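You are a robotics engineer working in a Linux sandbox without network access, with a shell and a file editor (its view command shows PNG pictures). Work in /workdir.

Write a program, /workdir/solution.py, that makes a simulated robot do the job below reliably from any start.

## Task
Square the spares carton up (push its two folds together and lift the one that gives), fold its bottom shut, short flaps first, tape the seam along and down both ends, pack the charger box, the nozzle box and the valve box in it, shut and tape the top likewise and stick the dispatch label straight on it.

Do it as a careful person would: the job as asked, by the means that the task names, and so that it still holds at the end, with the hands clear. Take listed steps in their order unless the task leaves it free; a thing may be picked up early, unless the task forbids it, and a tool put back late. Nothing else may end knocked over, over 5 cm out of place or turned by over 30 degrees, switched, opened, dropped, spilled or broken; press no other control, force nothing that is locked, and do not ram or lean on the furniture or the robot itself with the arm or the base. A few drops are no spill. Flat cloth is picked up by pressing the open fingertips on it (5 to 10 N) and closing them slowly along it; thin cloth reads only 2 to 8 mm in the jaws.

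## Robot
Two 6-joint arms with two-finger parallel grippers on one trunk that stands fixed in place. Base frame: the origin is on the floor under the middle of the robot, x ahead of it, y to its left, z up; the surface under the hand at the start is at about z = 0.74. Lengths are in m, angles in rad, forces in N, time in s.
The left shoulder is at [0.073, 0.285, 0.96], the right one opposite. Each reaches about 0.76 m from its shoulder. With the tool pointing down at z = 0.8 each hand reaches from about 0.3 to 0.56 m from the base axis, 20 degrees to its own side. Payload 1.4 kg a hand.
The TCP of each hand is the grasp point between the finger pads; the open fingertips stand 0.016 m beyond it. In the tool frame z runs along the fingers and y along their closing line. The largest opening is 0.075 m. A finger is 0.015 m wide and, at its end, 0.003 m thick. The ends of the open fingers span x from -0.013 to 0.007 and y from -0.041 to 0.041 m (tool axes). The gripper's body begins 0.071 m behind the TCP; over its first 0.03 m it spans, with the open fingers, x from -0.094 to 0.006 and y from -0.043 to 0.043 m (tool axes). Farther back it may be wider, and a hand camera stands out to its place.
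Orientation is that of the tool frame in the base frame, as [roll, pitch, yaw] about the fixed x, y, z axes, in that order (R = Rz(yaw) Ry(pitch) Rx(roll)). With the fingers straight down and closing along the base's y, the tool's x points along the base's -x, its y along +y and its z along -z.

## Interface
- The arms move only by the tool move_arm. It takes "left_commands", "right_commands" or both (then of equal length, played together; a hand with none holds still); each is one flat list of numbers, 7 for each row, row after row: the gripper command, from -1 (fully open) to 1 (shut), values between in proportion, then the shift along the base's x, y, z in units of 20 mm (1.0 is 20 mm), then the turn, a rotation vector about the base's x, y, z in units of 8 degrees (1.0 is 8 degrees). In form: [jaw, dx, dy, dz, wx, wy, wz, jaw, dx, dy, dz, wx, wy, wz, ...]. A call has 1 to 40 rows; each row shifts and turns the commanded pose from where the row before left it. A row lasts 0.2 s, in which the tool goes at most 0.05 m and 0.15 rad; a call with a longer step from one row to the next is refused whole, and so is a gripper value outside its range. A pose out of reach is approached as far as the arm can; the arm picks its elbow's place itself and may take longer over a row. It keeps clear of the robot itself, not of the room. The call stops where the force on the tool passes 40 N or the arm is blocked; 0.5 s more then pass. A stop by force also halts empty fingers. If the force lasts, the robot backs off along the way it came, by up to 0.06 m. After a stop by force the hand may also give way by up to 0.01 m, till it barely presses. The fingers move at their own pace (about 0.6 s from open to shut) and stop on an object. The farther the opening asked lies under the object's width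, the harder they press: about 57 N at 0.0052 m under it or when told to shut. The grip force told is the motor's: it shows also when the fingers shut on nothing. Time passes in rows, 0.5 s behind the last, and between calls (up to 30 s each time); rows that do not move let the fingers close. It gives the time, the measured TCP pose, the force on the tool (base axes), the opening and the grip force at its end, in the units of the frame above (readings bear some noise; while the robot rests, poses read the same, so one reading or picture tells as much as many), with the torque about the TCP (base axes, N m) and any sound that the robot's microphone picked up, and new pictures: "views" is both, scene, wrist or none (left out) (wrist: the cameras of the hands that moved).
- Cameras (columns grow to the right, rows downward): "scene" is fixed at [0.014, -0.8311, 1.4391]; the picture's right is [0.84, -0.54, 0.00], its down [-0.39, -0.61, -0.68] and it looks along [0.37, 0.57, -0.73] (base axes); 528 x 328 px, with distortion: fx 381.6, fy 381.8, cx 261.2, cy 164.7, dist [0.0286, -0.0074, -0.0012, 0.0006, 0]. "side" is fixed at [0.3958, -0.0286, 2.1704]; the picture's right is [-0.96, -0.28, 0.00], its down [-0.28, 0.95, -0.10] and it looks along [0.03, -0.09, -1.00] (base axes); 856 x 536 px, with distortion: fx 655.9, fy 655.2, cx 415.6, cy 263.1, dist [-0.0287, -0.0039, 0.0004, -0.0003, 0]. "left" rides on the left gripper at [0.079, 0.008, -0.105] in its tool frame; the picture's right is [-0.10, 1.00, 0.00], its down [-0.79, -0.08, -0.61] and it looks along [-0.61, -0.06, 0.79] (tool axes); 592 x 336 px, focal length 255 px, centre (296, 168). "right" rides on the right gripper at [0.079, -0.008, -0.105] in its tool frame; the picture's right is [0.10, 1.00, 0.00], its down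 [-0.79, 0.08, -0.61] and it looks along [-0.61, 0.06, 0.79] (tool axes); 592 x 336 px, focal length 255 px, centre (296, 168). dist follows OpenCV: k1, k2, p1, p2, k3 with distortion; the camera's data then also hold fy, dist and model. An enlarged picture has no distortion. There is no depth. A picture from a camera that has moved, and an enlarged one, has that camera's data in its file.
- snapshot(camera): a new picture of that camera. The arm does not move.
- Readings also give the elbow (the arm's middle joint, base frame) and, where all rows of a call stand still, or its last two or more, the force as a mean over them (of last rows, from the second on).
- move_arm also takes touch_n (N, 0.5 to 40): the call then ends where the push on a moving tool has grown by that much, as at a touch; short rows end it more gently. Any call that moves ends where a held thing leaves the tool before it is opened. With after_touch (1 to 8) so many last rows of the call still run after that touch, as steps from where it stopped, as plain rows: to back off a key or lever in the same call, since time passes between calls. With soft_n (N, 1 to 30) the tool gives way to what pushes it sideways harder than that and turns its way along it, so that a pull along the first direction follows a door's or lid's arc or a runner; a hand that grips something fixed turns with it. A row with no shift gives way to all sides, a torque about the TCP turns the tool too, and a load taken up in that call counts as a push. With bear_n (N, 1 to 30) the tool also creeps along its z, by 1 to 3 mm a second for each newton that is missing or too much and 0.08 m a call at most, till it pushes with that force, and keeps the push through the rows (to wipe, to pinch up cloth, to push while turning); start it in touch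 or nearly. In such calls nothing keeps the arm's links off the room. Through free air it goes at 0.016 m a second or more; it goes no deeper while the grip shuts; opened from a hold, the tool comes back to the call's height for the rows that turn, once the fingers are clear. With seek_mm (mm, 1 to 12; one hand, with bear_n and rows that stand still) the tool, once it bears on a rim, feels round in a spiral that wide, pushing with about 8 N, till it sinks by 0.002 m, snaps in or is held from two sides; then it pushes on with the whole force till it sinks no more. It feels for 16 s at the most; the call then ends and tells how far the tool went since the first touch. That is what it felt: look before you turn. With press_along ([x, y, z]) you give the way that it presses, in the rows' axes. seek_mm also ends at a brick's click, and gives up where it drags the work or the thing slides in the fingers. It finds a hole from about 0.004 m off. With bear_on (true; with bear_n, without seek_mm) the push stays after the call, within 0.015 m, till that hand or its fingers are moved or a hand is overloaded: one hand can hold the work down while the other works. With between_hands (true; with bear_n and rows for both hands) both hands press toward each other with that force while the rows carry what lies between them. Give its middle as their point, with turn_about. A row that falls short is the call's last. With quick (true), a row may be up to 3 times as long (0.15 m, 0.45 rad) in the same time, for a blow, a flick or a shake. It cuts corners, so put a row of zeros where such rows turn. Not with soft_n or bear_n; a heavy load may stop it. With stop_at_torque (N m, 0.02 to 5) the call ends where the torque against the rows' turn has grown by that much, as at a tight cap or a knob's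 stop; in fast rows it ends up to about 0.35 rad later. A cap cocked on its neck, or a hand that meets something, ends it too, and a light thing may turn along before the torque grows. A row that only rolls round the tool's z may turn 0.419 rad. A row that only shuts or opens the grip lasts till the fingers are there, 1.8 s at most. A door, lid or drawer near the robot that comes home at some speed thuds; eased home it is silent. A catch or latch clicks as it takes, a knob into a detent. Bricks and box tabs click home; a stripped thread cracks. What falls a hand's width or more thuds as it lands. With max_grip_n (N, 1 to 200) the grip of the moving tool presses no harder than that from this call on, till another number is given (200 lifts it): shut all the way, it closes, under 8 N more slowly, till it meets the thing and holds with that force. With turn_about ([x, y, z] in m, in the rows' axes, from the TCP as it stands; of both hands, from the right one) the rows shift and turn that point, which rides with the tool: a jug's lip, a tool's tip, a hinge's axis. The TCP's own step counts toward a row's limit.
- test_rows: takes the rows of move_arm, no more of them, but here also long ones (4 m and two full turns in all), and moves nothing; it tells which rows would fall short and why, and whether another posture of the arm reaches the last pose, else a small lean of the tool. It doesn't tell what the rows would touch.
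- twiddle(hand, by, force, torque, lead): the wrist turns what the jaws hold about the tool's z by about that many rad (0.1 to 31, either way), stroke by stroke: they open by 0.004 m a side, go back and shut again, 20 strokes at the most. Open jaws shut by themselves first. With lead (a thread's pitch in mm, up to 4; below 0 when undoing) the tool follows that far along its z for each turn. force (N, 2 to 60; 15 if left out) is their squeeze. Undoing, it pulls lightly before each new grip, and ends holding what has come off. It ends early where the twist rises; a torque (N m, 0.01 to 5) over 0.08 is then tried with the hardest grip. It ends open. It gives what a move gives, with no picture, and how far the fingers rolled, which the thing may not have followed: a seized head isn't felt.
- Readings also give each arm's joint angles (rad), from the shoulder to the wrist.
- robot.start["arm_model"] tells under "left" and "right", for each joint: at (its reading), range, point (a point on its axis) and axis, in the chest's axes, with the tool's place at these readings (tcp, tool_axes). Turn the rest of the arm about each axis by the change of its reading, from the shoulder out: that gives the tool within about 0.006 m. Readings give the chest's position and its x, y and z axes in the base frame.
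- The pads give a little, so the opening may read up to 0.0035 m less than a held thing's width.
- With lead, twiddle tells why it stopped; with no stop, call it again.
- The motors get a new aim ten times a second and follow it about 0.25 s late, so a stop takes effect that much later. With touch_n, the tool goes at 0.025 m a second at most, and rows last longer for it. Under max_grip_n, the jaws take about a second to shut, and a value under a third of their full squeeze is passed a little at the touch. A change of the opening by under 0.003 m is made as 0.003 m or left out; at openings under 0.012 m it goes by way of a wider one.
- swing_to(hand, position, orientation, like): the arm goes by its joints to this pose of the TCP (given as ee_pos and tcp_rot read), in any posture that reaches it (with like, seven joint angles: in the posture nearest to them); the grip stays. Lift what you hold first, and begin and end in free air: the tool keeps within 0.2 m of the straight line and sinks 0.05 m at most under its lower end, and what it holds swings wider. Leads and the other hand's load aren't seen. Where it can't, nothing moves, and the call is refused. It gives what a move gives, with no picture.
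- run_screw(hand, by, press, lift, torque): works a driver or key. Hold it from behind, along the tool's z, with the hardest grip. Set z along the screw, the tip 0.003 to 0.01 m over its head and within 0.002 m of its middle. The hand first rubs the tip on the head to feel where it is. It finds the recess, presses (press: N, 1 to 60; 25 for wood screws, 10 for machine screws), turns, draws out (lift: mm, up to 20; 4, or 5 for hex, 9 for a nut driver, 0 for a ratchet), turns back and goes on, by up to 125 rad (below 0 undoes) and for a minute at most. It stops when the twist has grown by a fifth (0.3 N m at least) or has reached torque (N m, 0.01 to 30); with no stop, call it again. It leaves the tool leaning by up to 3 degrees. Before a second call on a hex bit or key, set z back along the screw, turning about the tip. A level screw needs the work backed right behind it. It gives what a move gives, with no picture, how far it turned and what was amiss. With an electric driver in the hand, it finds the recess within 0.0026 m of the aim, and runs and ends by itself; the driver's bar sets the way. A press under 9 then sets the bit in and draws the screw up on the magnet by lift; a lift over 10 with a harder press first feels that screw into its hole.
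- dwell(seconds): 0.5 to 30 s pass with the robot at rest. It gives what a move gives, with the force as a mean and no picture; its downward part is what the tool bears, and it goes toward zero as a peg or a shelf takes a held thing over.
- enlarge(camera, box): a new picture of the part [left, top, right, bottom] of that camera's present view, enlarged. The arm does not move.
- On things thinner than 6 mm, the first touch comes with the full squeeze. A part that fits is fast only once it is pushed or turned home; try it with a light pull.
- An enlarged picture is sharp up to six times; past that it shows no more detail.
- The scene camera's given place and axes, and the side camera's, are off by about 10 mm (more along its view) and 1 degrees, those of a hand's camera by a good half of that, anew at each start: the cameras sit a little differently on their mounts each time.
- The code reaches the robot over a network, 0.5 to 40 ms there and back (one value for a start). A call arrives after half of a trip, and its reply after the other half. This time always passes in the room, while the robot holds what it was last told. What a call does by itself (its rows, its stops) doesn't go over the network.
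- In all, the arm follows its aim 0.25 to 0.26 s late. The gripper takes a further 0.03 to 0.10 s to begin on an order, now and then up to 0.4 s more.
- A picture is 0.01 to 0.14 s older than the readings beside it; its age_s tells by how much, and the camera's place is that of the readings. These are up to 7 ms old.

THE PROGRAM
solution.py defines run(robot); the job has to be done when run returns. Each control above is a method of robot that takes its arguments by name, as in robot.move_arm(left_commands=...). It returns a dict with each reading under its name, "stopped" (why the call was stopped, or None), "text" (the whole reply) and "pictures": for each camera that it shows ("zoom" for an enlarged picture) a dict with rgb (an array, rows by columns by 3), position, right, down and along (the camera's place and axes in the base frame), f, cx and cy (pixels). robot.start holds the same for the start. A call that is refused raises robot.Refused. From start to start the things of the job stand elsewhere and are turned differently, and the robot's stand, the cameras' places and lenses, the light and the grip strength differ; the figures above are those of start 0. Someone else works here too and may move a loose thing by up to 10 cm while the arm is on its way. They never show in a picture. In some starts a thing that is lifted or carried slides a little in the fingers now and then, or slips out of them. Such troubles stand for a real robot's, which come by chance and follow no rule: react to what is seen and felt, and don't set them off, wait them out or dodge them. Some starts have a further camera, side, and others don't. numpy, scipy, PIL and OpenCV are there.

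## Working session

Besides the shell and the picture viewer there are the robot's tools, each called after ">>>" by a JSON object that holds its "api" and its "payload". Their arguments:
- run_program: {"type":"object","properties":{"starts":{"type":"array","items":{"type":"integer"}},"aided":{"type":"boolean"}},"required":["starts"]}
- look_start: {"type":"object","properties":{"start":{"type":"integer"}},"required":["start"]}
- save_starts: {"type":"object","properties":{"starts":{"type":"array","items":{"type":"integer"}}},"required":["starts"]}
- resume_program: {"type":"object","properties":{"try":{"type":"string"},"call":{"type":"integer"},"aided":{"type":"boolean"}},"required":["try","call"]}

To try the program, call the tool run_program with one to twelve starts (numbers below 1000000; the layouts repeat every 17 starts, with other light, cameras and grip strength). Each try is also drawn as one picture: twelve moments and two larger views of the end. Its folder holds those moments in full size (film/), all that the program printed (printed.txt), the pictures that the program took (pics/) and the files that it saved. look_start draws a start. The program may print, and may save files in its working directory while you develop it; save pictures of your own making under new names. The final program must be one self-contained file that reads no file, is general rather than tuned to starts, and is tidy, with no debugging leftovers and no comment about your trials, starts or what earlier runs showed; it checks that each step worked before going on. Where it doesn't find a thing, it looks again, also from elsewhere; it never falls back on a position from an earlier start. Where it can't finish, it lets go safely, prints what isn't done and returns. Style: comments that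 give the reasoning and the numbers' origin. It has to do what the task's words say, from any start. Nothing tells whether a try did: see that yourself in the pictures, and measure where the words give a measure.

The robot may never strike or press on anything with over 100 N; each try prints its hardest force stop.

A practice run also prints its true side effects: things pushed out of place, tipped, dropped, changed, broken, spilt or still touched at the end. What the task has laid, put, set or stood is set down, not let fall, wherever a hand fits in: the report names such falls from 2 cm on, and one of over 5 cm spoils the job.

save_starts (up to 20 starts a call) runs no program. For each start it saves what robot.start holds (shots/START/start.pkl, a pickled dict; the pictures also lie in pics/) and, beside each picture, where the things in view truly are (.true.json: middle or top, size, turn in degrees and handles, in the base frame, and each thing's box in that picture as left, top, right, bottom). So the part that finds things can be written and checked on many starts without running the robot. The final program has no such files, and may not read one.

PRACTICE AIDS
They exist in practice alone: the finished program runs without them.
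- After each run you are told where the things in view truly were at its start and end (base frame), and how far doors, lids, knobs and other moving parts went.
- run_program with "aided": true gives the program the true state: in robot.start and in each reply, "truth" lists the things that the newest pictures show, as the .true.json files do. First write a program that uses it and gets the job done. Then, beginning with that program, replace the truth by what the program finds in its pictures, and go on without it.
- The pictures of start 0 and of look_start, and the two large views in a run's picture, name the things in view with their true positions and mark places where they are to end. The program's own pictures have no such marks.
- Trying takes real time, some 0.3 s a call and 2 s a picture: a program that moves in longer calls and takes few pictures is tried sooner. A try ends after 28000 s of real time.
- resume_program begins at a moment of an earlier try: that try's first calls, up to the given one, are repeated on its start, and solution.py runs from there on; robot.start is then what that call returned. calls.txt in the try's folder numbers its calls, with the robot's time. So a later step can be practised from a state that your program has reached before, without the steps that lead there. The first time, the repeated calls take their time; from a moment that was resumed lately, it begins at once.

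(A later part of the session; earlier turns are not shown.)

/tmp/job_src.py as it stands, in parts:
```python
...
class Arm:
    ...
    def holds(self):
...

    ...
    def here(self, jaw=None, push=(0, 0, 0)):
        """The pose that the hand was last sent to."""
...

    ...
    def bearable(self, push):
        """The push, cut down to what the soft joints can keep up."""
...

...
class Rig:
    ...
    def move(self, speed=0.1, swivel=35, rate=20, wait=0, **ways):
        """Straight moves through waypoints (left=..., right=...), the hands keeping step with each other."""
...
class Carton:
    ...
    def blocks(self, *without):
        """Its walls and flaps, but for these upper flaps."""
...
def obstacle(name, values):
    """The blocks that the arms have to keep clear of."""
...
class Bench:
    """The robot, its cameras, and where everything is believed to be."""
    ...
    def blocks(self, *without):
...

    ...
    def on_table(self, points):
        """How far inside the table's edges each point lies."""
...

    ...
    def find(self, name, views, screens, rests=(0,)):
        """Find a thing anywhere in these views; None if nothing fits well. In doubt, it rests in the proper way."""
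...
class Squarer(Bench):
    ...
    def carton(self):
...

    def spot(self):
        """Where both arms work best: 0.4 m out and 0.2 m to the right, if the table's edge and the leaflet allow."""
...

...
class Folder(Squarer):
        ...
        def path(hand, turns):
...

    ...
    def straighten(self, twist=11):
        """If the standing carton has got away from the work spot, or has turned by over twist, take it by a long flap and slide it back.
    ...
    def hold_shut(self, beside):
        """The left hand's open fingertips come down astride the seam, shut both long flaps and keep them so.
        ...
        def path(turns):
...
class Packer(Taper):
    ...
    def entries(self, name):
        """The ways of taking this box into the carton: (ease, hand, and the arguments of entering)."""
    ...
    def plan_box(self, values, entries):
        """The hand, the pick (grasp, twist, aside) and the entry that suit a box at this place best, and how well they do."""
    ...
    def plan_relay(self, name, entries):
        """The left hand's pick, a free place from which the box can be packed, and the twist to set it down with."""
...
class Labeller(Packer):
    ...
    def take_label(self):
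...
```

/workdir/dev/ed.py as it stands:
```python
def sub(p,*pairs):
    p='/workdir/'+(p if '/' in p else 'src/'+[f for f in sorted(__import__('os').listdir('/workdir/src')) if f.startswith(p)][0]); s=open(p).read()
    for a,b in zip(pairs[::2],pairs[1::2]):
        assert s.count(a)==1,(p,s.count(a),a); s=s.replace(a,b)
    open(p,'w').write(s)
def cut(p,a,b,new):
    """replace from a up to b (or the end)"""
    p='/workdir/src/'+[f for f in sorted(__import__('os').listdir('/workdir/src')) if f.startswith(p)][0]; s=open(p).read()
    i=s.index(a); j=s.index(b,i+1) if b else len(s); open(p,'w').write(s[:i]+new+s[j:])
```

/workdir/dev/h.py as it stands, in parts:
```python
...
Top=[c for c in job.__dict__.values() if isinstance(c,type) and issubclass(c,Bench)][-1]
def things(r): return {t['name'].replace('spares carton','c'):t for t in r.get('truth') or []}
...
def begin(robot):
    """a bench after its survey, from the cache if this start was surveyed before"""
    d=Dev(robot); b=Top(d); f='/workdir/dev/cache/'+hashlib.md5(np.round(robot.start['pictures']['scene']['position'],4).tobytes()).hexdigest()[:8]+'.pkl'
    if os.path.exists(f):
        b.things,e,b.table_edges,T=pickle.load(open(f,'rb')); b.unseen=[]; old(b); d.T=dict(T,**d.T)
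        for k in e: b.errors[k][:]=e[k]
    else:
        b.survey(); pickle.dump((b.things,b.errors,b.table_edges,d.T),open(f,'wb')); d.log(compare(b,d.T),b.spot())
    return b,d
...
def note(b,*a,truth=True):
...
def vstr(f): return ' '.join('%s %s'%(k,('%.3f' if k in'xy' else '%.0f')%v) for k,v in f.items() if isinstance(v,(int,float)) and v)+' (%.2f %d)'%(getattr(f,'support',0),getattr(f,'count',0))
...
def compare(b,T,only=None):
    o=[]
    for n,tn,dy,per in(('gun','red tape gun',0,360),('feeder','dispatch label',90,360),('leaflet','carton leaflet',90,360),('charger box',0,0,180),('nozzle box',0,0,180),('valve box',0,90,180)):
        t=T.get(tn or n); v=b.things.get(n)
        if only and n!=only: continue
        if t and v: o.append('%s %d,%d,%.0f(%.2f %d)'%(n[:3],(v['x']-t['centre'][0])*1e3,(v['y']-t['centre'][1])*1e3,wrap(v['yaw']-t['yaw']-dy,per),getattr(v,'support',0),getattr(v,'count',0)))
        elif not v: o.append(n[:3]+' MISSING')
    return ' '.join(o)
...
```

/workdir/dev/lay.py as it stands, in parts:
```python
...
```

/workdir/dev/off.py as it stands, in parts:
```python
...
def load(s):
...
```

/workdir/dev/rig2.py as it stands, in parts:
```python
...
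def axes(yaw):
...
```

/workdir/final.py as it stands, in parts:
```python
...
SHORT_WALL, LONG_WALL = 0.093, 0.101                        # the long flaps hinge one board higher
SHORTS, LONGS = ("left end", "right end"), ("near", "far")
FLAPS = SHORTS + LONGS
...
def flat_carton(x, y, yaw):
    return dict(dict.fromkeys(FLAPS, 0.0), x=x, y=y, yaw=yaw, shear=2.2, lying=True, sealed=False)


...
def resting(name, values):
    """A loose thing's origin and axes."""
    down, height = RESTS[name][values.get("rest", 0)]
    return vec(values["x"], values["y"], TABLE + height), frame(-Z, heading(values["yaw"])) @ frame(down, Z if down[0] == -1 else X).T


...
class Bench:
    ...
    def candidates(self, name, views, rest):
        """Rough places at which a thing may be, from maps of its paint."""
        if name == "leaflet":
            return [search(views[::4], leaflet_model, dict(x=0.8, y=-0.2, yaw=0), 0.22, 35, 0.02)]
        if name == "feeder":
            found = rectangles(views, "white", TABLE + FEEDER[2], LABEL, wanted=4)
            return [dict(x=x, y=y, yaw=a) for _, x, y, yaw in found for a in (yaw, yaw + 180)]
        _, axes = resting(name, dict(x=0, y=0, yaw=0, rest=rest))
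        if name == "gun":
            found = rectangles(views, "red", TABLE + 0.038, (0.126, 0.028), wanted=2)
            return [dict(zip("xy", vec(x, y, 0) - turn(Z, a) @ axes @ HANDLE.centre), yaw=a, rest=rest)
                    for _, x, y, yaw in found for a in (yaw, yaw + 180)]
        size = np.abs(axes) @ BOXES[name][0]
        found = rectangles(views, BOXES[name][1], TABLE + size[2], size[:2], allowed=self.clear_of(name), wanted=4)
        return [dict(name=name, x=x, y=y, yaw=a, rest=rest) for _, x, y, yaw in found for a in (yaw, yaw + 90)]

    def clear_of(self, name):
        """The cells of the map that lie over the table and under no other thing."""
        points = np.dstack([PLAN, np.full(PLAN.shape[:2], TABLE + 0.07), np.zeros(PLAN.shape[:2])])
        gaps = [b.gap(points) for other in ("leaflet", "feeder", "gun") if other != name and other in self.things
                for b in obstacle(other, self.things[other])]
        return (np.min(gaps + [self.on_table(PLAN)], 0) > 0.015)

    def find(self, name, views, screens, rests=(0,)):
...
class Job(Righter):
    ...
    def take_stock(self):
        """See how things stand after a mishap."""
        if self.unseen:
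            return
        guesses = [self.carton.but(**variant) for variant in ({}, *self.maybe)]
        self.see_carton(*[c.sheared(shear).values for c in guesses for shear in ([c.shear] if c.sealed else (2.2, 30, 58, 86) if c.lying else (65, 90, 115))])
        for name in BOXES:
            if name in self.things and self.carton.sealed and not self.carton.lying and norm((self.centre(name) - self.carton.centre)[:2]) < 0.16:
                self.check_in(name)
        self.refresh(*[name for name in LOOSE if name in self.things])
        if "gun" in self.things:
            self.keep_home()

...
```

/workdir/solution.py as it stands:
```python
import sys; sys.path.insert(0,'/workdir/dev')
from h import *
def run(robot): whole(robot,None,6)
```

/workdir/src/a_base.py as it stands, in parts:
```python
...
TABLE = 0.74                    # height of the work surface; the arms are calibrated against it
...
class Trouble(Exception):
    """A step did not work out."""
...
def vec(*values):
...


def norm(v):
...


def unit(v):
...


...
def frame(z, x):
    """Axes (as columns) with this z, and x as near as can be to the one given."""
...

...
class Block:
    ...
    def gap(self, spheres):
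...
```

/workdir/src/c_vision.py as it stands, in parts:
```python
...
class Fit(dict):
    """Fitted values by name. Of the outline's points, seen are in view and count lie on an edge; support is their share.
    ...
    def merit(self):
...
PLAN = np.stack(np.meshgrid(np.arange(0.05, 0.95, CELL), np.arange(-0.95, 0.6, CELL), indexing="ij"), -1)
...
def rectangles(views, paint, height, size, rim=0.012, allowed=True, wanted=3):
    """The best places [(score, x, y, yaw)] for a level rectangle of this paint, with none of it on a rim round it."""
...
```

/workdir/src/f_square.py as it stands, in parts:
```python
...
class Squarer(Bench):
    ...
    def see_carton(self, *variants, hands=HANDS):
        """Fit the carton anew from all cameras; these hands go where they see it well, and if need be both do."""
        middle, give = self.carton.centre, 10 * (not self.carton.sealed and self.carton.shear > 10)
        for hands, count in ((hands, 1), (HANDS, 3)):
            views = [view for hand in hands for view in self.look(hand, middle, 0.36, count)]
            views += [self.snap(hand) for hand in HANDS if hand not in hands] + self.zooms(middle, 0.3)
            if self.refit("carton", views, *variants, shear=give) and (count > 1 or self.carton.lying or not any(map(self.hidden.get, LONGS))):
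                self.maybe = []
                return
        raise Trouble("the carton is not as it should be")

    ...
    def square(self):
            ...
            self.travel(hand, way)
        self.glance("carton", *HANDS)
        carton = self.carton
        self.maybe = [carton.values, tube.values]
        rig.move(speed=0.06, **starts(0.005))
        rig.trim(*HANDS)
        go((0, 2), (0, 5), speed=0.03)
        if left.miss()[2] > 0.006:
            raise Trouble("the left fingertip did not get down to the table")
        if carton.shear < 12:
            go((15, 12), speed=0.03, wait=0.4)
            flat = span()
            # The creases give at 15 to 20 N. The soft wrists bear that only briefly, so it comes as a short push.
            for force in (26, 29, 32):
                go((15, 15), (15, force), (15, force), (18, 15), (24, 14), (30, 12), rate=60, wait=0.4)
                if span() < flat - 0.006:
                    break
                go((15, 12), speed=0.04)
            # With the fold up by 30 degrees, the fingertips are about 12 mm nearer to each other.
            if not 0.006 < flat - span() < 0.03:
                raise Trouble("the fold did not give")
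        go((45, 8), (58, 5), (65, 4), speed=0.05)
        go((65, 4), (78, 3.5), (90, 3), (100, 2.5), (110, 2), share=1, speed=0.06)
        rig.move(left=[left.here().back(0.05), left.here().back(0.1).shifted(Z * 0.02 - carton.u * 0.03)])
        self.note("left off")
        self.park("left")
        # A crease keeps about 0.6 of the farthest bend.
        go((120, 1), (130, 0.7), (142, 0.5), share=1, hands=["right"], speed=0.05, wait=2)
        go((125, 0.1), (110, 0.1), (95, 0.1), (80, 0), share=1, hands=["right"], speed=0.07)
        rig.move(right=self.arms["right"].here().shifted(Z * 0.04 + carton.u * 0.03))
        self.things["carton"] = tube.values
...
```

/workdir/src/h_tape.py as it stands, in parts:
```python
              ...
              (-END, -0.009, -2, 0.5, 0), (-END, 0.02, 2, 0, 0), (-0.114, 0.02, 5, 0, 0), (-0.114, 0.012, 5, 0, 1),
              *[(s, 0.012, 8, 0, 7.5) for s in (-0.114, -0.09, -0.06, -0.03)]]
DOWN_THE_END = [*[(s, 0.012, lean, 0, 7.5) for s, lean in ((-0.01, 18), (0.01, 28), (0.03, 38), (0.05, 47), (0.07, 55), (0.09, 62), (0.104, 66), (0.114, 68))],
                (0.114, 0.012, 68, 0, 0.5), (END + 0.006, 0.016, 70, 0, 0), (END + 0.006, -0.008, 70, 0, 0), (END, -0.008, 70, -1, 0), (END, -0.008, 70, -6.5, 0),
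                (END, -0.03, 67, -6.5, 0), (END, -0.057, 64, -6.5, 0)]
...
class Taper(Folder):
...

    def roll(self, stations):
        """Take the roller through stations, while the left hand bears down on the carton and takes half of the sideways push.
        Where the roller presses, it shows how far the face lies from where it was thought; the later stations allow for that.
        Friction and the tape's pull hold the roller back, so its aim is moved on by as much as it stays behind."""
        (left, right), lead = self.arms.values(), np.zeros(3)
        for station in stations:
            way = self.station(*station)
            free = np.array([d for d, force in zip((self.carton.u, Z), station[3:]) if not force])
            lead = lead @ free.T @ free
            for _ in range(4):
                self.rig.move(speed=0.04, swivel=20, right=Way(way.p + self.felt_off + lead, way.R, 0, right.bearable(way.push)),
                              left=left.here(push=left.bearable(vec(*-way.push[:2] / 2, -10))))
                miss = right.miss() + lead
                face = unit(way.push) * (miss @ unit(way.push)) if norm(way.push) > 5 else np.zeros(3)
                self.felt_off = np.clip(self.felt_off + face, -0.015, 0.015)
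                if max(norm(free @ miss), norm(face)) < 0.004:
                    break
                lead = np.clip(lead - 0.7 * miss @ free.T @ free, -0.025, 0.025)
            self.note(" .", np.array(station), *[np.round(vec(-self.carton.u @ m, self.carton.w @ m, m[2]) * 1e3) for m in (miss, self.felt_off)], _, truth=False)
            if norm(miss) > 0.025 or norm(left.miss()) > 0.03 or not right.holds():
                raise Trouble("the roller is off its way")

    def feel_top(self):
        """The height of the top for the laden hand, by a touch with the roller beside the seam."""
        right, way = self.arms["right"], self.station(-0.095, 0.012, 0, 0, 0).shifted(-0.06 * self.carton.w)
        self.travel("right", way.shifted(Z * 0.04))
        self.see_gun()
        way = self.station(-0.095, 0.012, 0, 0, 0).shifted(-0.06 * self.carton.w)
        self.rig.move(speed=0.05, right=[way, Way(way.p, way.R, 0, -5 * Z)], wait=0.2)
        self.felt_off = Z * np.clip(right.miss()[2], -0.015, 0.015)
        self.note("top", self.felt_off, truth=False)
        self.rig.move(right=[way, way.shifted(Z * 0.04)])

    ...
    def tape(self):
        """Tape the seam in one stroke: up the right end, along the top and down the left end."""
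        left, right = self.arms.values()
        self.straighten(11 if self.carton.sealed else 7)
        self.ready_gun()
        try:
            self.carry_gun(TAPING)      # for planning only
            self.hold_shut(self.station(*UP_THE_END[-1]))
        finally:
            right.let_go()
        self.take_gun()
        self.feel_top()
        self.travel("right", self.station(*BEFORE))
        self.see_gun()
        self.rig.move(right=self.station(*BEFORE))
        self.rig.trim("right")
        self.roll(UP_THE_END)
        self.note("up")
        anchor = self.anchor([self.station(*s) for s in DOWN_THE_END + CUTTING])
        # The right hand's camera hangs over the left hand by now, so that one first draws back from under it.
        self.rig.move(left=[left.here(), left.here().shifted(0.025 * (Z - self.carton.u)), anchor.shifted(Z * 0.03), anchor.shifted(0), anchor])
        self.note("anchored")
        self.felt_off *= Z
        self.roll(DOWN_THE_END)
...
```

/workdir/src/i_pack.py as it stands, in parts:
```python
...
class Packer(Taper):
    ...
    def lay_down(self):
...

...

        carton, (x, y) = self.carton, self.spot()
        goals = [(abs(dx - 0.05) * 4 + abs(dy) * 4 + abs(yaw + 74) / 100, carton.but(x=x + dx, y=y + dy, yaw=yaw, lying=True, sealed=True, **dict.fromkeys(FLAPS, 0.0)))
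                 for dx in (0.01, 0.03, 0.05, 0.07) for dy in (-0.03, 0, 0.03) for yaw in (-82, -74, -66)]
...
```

```bash
cd /workdir; python - <<'E'
import sys; sys.path.insert(0,'dev')
from ed import *
sub('h_tape','''              *[(s, 0.012, 8, 0, 7.5) for s in (-0.114, -0.09, -0.06, -0.03)]]
DOWN_THE_END = [*[(s, 0.012, lean, 0, 7.5) for s, lean in ((-0.01, 18), (0.01, 28), (0.03, 38), (0.05, 47), (0.07, 55), (0.09, 62), (0.104, 66), (0.114, 68))],
                (0.114, 0.012, 68, 0, 0.5),''','''              *[(s, 0.012, 8, 0, 7.5) for s in (-0.114, -0.09, -0.06)]]
DOWN_THE_END = [*[(s, 0.012, lean, 0, 7.5) for s, lean in ((-0.03, 8), (-0.01, 18), (0.01, 28), (0.03, 38), (0.05, 47), (0.07, 55), (0.09, 62), (0.102, 66), (0.111, 68))],
                (0.111, 0.012, 68, 0, 0.5),''',
'self.hold_shut(self.station(*UP_THE_END[-1]))','self.hold_shut(self.station(*DOWN_THE_END[0]))',
'''        # The right hand's camera hangs over the left hand by now, so that one first draws back from under it.
''','''        # The right hand's camera is about to come over the left hand, so that one draws back as it lifts.
''')
cut('h_tape','    def roll(self, stations):','    def feel_top','''    def steady(self, push):
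        """The left hand's push on the top against the roller's. The empty carton slides at 1.3 N and pivots about a fingertip that stands
        beside the seam; it holds best if that fingertip takes most of the roller's push and leans toward the seam, which spreads the load."""
        left, sideways = self.arms["left"], push * vec(1, 1, 0)
        aside = self.carton.w * ((left.tip() - self.carton.top) @ self.carton.w)
        return left.bearable(-0.8 * sideways - 4 * norm(sideways) * aside - Z * (10 if self.packed else 10 + 0.8 * norm(sideways)))

    def roll(self, stations):
        """Take the roller through stations, while the left hand steadies the carton.
        Where the roller begins to press, it shows how far the face lies from where it was thought; the later stations allow for that.
        Friction and the tape's pull hold the roller back, so its aim is moved on by as much as it stays behind."""
        (left, right), lead, strayed = self.arms.values(), np.zeros(3), 0
        for station in stations:
            way, known = self.station(*station), self.felt_off
            free = np.array([d for d, force in zip((self.carton.u, Z), station[3:]) if not force])
            doubt = 0.002 if norm(right.push) > 5 else 0.012        # a face that gives way later on is the carton sliding
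            lead = lead @ free.T @ free
            for _ in range(4):
                self.rig.move(speed=0.04, swivel=20, right=Way(way.p + self.felt_off + lead, way.R, 0, right.bearable(way.push)),
                              left=left.here(push=self.steady(way.push)))
                miss = right.miss() + lead
                face = unit(way.push) * (miss @ unit(way.push)) if norm(way.push) > 5 else np.zeros(3)
                off = self.felt_off + face - known
                self.felt_off = known + off / max(norm(off) / doubt, 1)
                if max(norm(free @ miss), norm(face)) < 0.004:
                    break
                lead = np.clip(lead - 0.7 * miss @ free.T @ free, -0.025, 0.025)
            self.note(" .", np.array(station), *[np.round(vec(-self.carton.u @ m, self.carton.w @ m, m[2]) * 1e3) for m in (miss, self.felt_off)], _, truth=False)
            strayed = (strayed + 1) * (norm(miss) > 0.025)          # a roller that drops over the edge is back at the next station
            if strayed > 1 or norm(left.miss()) > 0.03 or not right.holds():
                raise Trouble("the roller is off its way")

''')
sub('i_pack','''        carton, (x, y) = self.carton, self.spot()
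        goals = [(abs(dx - 0.05)''','''        self.straighten(8)
        carton, (x, y) = self.carton, self.spot()
        goals = [(abs(dx - 0.05)''')
sub('f_square','''        middle, give = self.carton.centre, 10 * (not self.carton.sealed and self.carton.shear > 10)
''','''        opened = max(variant.get("shear", 0) for variant in (self.carton.values, *variants)) > FLAT
        middle, give = self.carton.centre, 10 * (opened and not self.carton.sealed)
''','''            raise Trouble("the left fingertip did not get down to the table")
''','''            raise Trouble("the left fingertip did not get down to the table")
        left.bias += left.q - left.aim      # this arm is stiff here: its pushes have to count from where it has come to rest
''','''        go((45, 8), (58, 5), (65, 4), speed=0.05)
''','''        with suppress(Trouble):     # friction may keep the left fingertip from going up its wall; that counts as blocked, but does no harm
            go((45, 8), (58, 5), (65, 4), speed=0.05)
''')
sub('d_things','''SHORTS, LONGS =''','''FLAT = 2.2                                                  # the shear of the carton as it comes, in degrees
SHORTS, LONGS =''','shear=2.2, lying','shear=FLAT, lying',
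'''    """A loose thing's origin and axes."""''','''    """A loose thing's origin and axes. What it rests on may be raised above the table."""''',
'''values["y"], TABLE + height), frame(-Z, heading''','''values["y"], TABLE + values.get("raised", 0) + height), frame(-Z, heading''')
sub('z_job','(2.2, 30, 58, 86)','(FLAT, 12, 30, 58, 86)')
sub('e_look','''        size = np.abs(axes) @ BOXES[name][0]
        found = rectangles(views, BOXES[name][1], TABLE + size[2], size[:2], allowed=self.clear_of(name), wanted=4)
        return [dict(name=name, x=x, y=y, yaw=a, rest=rest) for _, x, y, yaw in found for a in (yaw, yaw + 90)]

    def clear_of(self, name):
        """The cells of the map that lie over the table and under no other thing."""
        points = np.dstack([PLAN, np.full(PLAN.shape[:2], TABLE + 0.07), np.zeros(PLAN.shape[:2])])
        gaps = [b.gap(points) for other in ("leaflet", "feeder", "gun") if other != name and other in self.things
                for b in obstacle(other, self.things[other])]
        return (np.min(gaps + [self.on_table(PLAN)], 0) > 0.015)
''','''        # A box lies on a free part of the table; one that has slipped out of a hand may also have landed on the feeder.
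        size, grounds = np.abs(axes) @ BOXES[name][0], {0: np.minimum(self.map_gaps("leaflet", "feeder", "gun"), self.on_table(PLAN)) > 0.015}
        if name in self.fallen:
            grounds[FEEDER[2]] = self.map_gaps("feeder") < 0
        return [dict(name=name, x=x, y=y, yaw=a, rest=rest, raised=raised) for raised, allowed in grounds.items()
                for _, x, y, yaw in rectangles(views, BOXES[name][1], TABLE + raised + size[2], size[:2], allowed=allowed, wanted=4) for a in (yaw, yaw + 90)]

    def map_gaps(self, *names):
        """How far each cell of the map is from the feet of these things, as far as they have been found."""
        points = np.dstack([PLAN, np.full(PLAN.shape[:2], TABLE + 0.03), np.zeros(PLAN.shape[:2])])
        return np.min([np.ones(PLAN.shape[:2])] + [b.gap(points) for name in names if name in self.things for b in obstacle(name, self.things[name])], 0)
''')
E
grep -n "def rectangles" -A32 src/c_vision.py; grep -n "def gap" -A8 src/a_base.py; cat src/j_label.py
```

```text
252:def rectangles(views, paint, height, size, rim=0.012, allowed=True, wanted=3):
253-    """The best places [(score, x, y, yaw)] for a level rectangle of this paint, with none of it on a rim round it."""
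254-    amount, count = plan_view(views, paint, height)
255-    evidence = np.float32((2 * amount - 1) * (count > 0))
256-    reach = int((norm(size) / 2 + 1.5 * rim) / CELL)
257-    offsets = np.stack(np.meshgrid(*[np.arange(-reach, reach + 1) * CELL] * 2, indexing="ij"), -1)
258-    yaws, scores = np.arange(-180, 0, 6), []
259-    for yaw in yaws:
260-        beyond = (np.abs(offsets @ turn(Z, yaw)[:2, :2]) - np.divide(size, 2)).max(-1)
261-        inner, outer = beyond < 0, (beyond >= 0) & (beyond < rim)
262-        scores.append(cv2.filter2D(evidence, -1, np.float32(0.6 * inner / inner.sum() - 0.4 * outer / outer.sum()), borderType=cv2.BORDER_CONSTANT))
263-    best, which = np.where(allowed, np.max(scores, 0), -1), np.argmax(scores, 0)
264-    found = []
265-    for _ in range(wanted):
266-        cell = np.unravel_index(best.argmax(), best.shape)
267-        found.append((best[cell], *PLAN[cell], yaws[which[cell]]))
268-        best[norm(PLAN - PLAN[cell]) < min(size)] = -1
269-    return found
270-
102:    def gap(self, spheres):
103-        d = np.abs((spheres[..., :3] - self.centre) @ self.axes) - self.half
104-        return norm(np.maximum(d, 0)) + np.minimum(d.max(-1), 0) - spheres[..., 3]
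105-
106-    def hides(self, eye, points):
107-        """Which points lie behind the block, seen from the eye."""
108-        start, rays = (eye - self.centre) @ self.axes, (points - eye) @ self.axes + 1e-9
109-        a, b = (-self.half - start) / rays, (self.half - start) / rays
110-        return np.maximum(np.minimum(a, b).max(-1), 0) < np.minimum(np.maximum(a, b).min(-1), 0.98)


# ---------------------------------------------------------------------------------------------
# The label
# ---------------------------------------------------------------------------------------------

NIP = 0.014         # the fingertips come this far over the label's end; 20 mm of it stand out from the feeder
LANE = 0.044        # from the seam to the label's middle: it lies along one long flap, as the leaflet shows


def label_model(values):
    return [(top_face(placed(values, (0, 0), (*LABEL, values["height"]))), values["paint"])]


def spine(droop):
    """Four points along the middle of the label as it hangs from one end, in its own axes. It bends like a beam."""
    return np.cumsum([np.zeros(3)] + [LABEL[0] / 3 * vec(cos(a), 0, -sin(a)) for a in droop * vec(0.3, 0.85, 1)], axis=0)


def label_parts(origin, axes, droop):
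    edges = origin + (spine(droop)[:, None] + np.outer((-0.5, 0.5), Y) * LABEL[1]) @ axes.T
    return [(edges[i:i + 2].reshape(4, 3), "white") for i in range(3)]


def label_grasp(skew, roll):
    """One finger above the label's end and one below. Its free end hangs 18 degrees lower than the fingers point."""
    tool = pointing(skew, 90, roll)
    return dict(new_grasp(X * (NIP - 0.004 * abs(sin(skew))) - tool[:, 2] * TIP, tool), droop=18.0)


class Labeller(Packer):
    """Takes the label off its feeder with the left hand and sticks it on."""

    def see_label(self, views, values, support):
        """The label's values as it lies flat on the feeder or the carton; None if it is not there."""
        for view in views:
            view.screens = self.blocks(support)
        # In a bright picture the feeder's grey passes for white.
        label = max((fit(views, label_model, dict(values, paint=paint), dict(NEAR_SPREAD, height=0.004)) for paint in ("white", "bright white")), key=Fit.merit)
        self.note("label", vec(*[label[k] for k in ("x", "y", "yaw", "height")]), label.support, label.count, truth=False)
        return label if label.support > 0.4 else None

    @staticmethod
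    def peeling(label, grasp, pitch):
        """Waypoints that bring the open fingers round the label's overhanging end, close them on it, and lift it off.
        A steep finger that merely closed would butt against the label's edge. So the lower one takes the end up from
        beneath, and then stays where it is while the hand shifts by half of what the jaws close."""
        along, axes = heading(label["yaw"]), turn(Z, label["yaw"]) @ turn(Y, pitch)
        end = vec(label["x"], label["y"], TABLE + label["height"]) - along * LABEL[0] / 2
        under, raised = end - Z * 0.009, end + (Z + along * pitch / 150) * (NIP * sin(pitch) + pitch * 0.0001)
        wide = (0.022 - pitch * 0.00012 + NIP * sin(pitch)) / cos(pitch)     # the upper fingertip stays 5 to 13 mm above the label

        def way(lower_pad, jaw):
            return holding(grasp, lower_pad + axes[:, 2] * jaw / 2, axes, jaw)

        first, shut = way(under, wide), way(raised, 0)
        closing = [way(raised - axes[:, 2] * 0.007 * share, wide + (0.014 - wide) * share) for share in np.linspace(0, 1, 5)]
        return [first.shifted(-0.04 * along + Z * 0.0004 * pitch), first.shifted(-0.022 * along), first, *closing,
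                shut.shifted(Z * 0.02), shut.shifted(Z * (0.04 + LABEL[0] * sin(pitch + 10)))]

    def laying(self, grasp, side, pitch):
        """Waypoints that set the label's free end on the carton, and then swing the held end down about it to 15 mm above the top."""
        carton = self.carton
        axes = carton.axes @ turn(Y, pitch)
        end, chord = carton.top + carton.w * side * LANE + carton.u * LABEL[0] / 2, axes @ spine(grasp["droop"])[-1]
        ways = [holding(grasp, end - chord + Z * height, axes) for height in (0.05, 0.015, 0)]
        for share in (0.25, 0.5, 0.75, 1):
            slope = np.interp(share, (0, 1), (np.degrees(np.arcsin(-unit(chord)[2])), 10))
            ways.append(holding(grasp, end - (norm(chord) - 0.003 * share) * (carton.u * cos(slope) - Z * sin(slope)), axes))
        return ways

    def plan_laying(self, grasp):
        def ease(side, pitch):
            ways = self.laying(grasp, side, pitch)
            return self.comfort("left", ways + [ways[-1].shifted(-0.045 * self.carton.u)], "carton", touched=self.carton.blocks())

        return self.choose(ease, [(pitch / 100 + 0.3 * (side < 0), side, pitch) for side in (-1, 1) for pitch in range(20, 56, 5)])

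    def plan_peeling(self, label):
        """The grasp and pitch that suit both the feeder and the carton best, and how well they do."""
        def ease(grasp, pitch, laying_ease):
            return min(self.comfort("left", self.peeling(label, grasp, pitch), "feeder", touched=obstacle("feeder", label)[:1]), laying_ease)

        grasps = [(abs(skew) / 100, label_grasp(skew, roll)) for skew in range(-75, 31, 15) for roll in (90, -90)]
        grasps = [(cost, grasp, self.plan_laying(grasp)[1]) for cost, grasp in grasps]
        (grasp, pitch, _), best = self.choose(ease, [(cost + pitch / 80 + (pitch / 60) ** 2, grasp, pitch, e) for cost, grasp, e in grasps for pitch in range(5, 66, 5)])
        return grasp, pitch, best

    def label_on_feeder(self):
        self.park("right")
        middle = vec(self.things["feeder"]["x"], self.things["feeder"]["y"], TABLE + FEEDER[2])
        views = self.look("left", middle, 0.2, 3, (35, 55, 78))
        self.refit("feeder", views + self.zooms(middle, 0.3))
        return self.see_label(views, dict(self.things["feeder"], height=FEEDER[2]), "feeder")

    def take_label(self):
        rig, left, label = self.rig, self.arms["left"], self.label_on_feeder()
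        if not label:
            raise Trouble("the label is not on its feeder")
        grasp, pitch, _ = self.plan_peeling(label)
        self.note("peel", grasp["tool"][:, 2], grasp["tool"][:, 0], pitch, _, truth=False)
        before, near, around, *closing, peeled, lifted = self.peeling(label, grasp, pitch)
        self.travel("left", before)
        self.glance("feeder", "left")
        for way in (near, around):
            rig.move(speed=0.04, left=way)
            rig.trim("left")
        self.note_peek("around")
        rig.move(speed=0.02, left=closing)
        self.note_peek("closed")
        rig.grip("left", 0)
        self.note_peek("shut")
        rig.move(speed=0.04, left=[peeled, lifted])
        origin, axes = held(grasp)
        left.cargo = Block(origin + axes @ vec(0.065, 0, -0.015), axes, (0.11, 0.085, 0.035)).spheres(0.02)
        self.label = grasp

    def see_held_label(self):
        """Measure how the label hangs from the fingers; None if it does not."""
        def model(values):
            origin, axes = held(values)
            return label_parts(p + R @ origin, R @ axes, values["droop"])

        p, R, _ = self.arms["left"].true()
        middle = model(self.label)[1][0].mean(0)
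        views = self.look("right", middle, 0.24, 2, (45, 60, 78), self.carton.u)
        self.glance("carton", "right")
        views += self.zooms(middle, 0.12)
        for view in views:
            view.screens = self.blocks()
        spread = dict(slid=vec(0.006, 0.002, 0.006), turned=vec(0.06, 0.12, 0.06), droop=10)
        best = fit(views, model, self.label, spread)
        self.note("hangs", best["slid"], np.degrees(best["turned"]), best["droop"], best.support, best.count, truth=False)
        return best if best.support > 0.4 else None

    def rubbing(self, side, R):
        """The right hand's waypoints: down onto the label's free half, and then to and fro all over it."""
        carton = self.carton

        def way(along, across, height, force):
            return tip_at(carton.top + carton.u * along + carton.w * (side * LANE + across) + Z * height, R, 0, -Z * force)

        lanes = [way(along, across, 0.002, 4) for i, across in enumerate((0, 0.015, 0.03, -0.015, -0.03)) for along in (0.048, -0.048)[::(-1) ** i]]
        return [way(0.045, 0, 0.05, 0), way(0.035, 0, 0.012, 0), way(0.035, 0, 0.002, 5)] + lanes

    def steadying(self, side, R):
        """The left fingertips on the top, beyond the label's end."""
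        return tip_at(self.carton.top + self.carton.w * side * LANE - self.carton.u * 0.1 + Z * 0.005, R, 0, -5 * Z)

    def plan_rubbing(self, side, last):
        """The right hand's axes for rubbing, while the left hand is at its last waypoint and then steadies the carton."""
        def ease(R):
            ways = self.rubbing(side, R)
            return min(self.comfort("right", part, "carton", touched=self.carton.blocks(), beside=[other])
                       for part, other in ((ways[:3], last), (ways[3:], self.steadying(side, last.R))))

        return self.choose(ease, hand_options(self.carton.yaw + 150, 20, 0, (25, 10, 30)))

    def stick_label(self):
        rig, left = self.rig, self.arms["left"]
        cargo, left.cargo = left.cargo, left.cargo[:0]      # in these plans the label is meant to touch
        (side, pitch), _ = self.plan_laying(self.label)
        self.note("lay ease", _, truth=False)
        (R,), _ = self.plan_rubbing(side, self.laying(self.label, side, pitch)[-1])
        left.cargo = cargo
        self.note("lay", side, pitch, wrap(bearing(R[:, 2]) - self.carton.yaw), np.degrees(np.arccos(-R[2, 2])), _, truth=False)
        self.travel("left", self.laying(self.label, side, pitch)[0])
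        grasp = self.see_held_label()
        if not grasp:
            if self.label_on_feeder():
                self.label = None
                left.let_go()
            raise Trouble("the label is not in the fingers")
        ways, rubs = self.laying(grasp, side, pitch), self.rubbing(side, R)
        holding_down = self.steadying(side, ways[-1].R)
        rig.move(speed=0.05, left=ways[1])
        rig.trim("left")
        left.let_go()
        self.label, self.stuck = None, side
        try:
            rig.move(speed=0.02, left=ways[2])
            rig.move(speed=0.04, left=ways[3:])
            self.travel("right", rubs[0])
            rig.move(speed=0.05, right=rubs[1:3])
        finally:        # the glue holds on the lower finger too, so that is drawn out along the label
            rig.grip("left", 0.013)
            rig.move(speed=0.03, left=left.here().shifted(-0.04 * self.carton.u))
        rig.move(speed=0.05, left=[Way(holding_down.p + Z * 0.01, holding_down.R, 0), holding_down])
        self.rub(rubs)

    def rub(self, ways):
        self.rig.move(speed=0.05, right=ways[3:])
        self.rig.move(**{hand: [arm.here(), arm.here().shifted(Z * 0.05)] for hand, arm in self.arms.items()})
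        self.rubbed = True

    def rub_again(self):
        """Rub the label down, if a mishap came between laying and rubbing it."""
        self.park(*HANDS)
        steadying = self.steadying(self.stuck, pointing(self.carton.yaw, 50))
        (R,), _ = self.plan_rubbing(self.stuck, steadying)
        ways = self.rubbing(self.stuck, R)
        self.travel("left", steadying.shifted(Z * 0.04))
        self.travel("right", ways[0])
        self.glance("carton", *HANDS)
        self.rig.move(speed=0.05, left=[steadying.shifted(Z * 0.01), steadying], right=ways[1:3])
        self.rub(ways)

    def label_angle(self):
        """How far the label on the top is turned from the seam; None if it does not show there."""
        self.park("left")
        x, y, z = self.carton.top + self.carton.w * self.stuck * LANE
        views = self.look("right", vec(x, y, z), 0.25, 2, (60, 78)) + self.zooms(vec(x, y, z), 0.2)
        self.refit("carton", views)
        label = self.see_label(views, dict(x=x, y=y, yaw=self.carton.yaw, height=z - TABLE), "carton")
        return label and wrap(label["yaw"] - self.carton.yaw, 180)
```

```bash
cd /workdir; python - <<'E'
import sys; sys.path.insert(0,'dev')
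from ed import *
sub('j_label','''    def take_label(self):
''','''    def take_label(self):
        self.straighten(15)
''')
E
cat > /tmp/t.py <<'E'
import sys; sys.path.insert(0,'/workdir/dev')
from h import *
D,n,T=pickle.load(open('/workdir/runs/096_start42/state_822.pkl','rb')); b=Top.__new__(Top); b.__dict__.update(D)
b.fallen={'valve box'}
Bench.note_find=lambda b,name,views,fits:[print(f['rest'],f['raised'],vstr(f),round(f.merit(),2)) for f in sorted(fits,key=Fit.merit)[::-1][:5]]
for k in (790,822):
    name,fits,views,T=pickle.load(open(f'/workdir/runs/096_start42/find_{k}v.pkl','rb')); t=time.time()
    f=b.find(name,views,b.blocks(name),range(3)); print(k,len(views),time.time()-t,T['valve box']['centre'])
b.things['valve box']=f; b.note=lambda *a,**k:None
e=b.entries('valve box'); print(b.plan_box(f,e)[1]); r=b.plan_relay('valve box',e); print(r[1:])
E
python /tmp/t.py; grep -n "def merit" -A6 src/c_vision.py
```

```text
0 0.075 x 0.440 y 0.100 yaw -23 raised 0 (0.60 148) 89.04
1 0.075 x 0.437 y 0.102 yaw -23 rest 1 raised 0 (0.44 104) 46.03
0 0.075 x 0.443 y 0.092 yaw 67 raised 0 (0.39 99) 38.89
2 0.075 x 0.448 y 0.088 yaw -23 rest 2 raised 0 (0.39 80) 30.92
0 0.075 x 0.349 y 0.091 yaw -86 raised 0 (0.35 75) 26.53
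790 6 15.409043312072754 [0.439, 0.096, 0.833]
0 0.075 x 0.439 y 0.100 yaw -23 raised 0 (0.59 392) 89.23
1 0.075 x 0.437 y 0.102 yaw -23 rest 1 raised 0 (0.44 271) 66.21
0 0.075 x 0.444 y 0.091 yaw 67 raised 0 (0.41 268) 61.09
1 0 x 0.562 y 0.024 yaw -79 rest 1 (0.38 185) 57.45
1 0 x 0.575 y 0.044 yaw 13 rest 1 (0.38 144) 54.43
822 26 55.916831731796265 [0.439, 0.096, 0.833]
0.7527154024172712
({'name': 'valve box', 'x': 0.465, 'y': -0.03, 'yaw': -40}, 0, 0.3894839376743439)
158:    def merit(self):
159-        return self.support * min(self.count, 150)
160-
161-
162-def fit(views, model, guess, spread, reaches=(0.02, 0.012, 0.006, 0.004, 0.003), stray=0.0):
163-    """Fit the values named in spread so that the outlines of model(values) lie on edges in all views.
164-    A camera's name among them stands for that camera's errors. Each round seeks edges within its reach (m).
```

```bash
cd /workdir; dev/W - 10; python dev/full.py 7 2>&1 | tail -4; rm -rf runs/0[0-8]*/pics runs/09[0-2]*/pics; df -h . | tail -1
```

```text
    relay 0.29 0.215 -70 (170, 12) 0.666
    box nozzle box right [ 0.06 40.    1.   16.    8.  ] (0, 12) -4.068
    relay 0.5 -0.03 -10 (0, 0) 1
    shifting -0.08 [0.423 0.    0.906] 1 1.0
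/dev/vda        252G   17G   65G  21% /
```

```bash
cd /workdir; cat solution.py | head -40; wc -l src/*.py; ls runs | tail -12; df -h /workdir | tail -1
```

```text
import sys; sys.path.insert(0,'/workdir/dev')
from h import *
def run(robot): whole(robot,None,10)
   118 src/a_base.py
   446 src/b_arm.py
   270 src/c_vision.py
   191 src/d_things.py
   405 src/e_look.py
   300 src/f_square.py
   297 src/g_flaps.py
   274 src/h_tape.py
   241 src/i_pack.py
   216 src/j_label.py
    98 src/k_falls.py
   121 src/z_job.py
  2977 total
094_start36
094_start38
094_start42
094_start49
094_start50
095_start29
096_start23
096_start24
096_start36
096_start38
096_start42
096_start50
/dev/vda        252G   17G   65G  21% /
```

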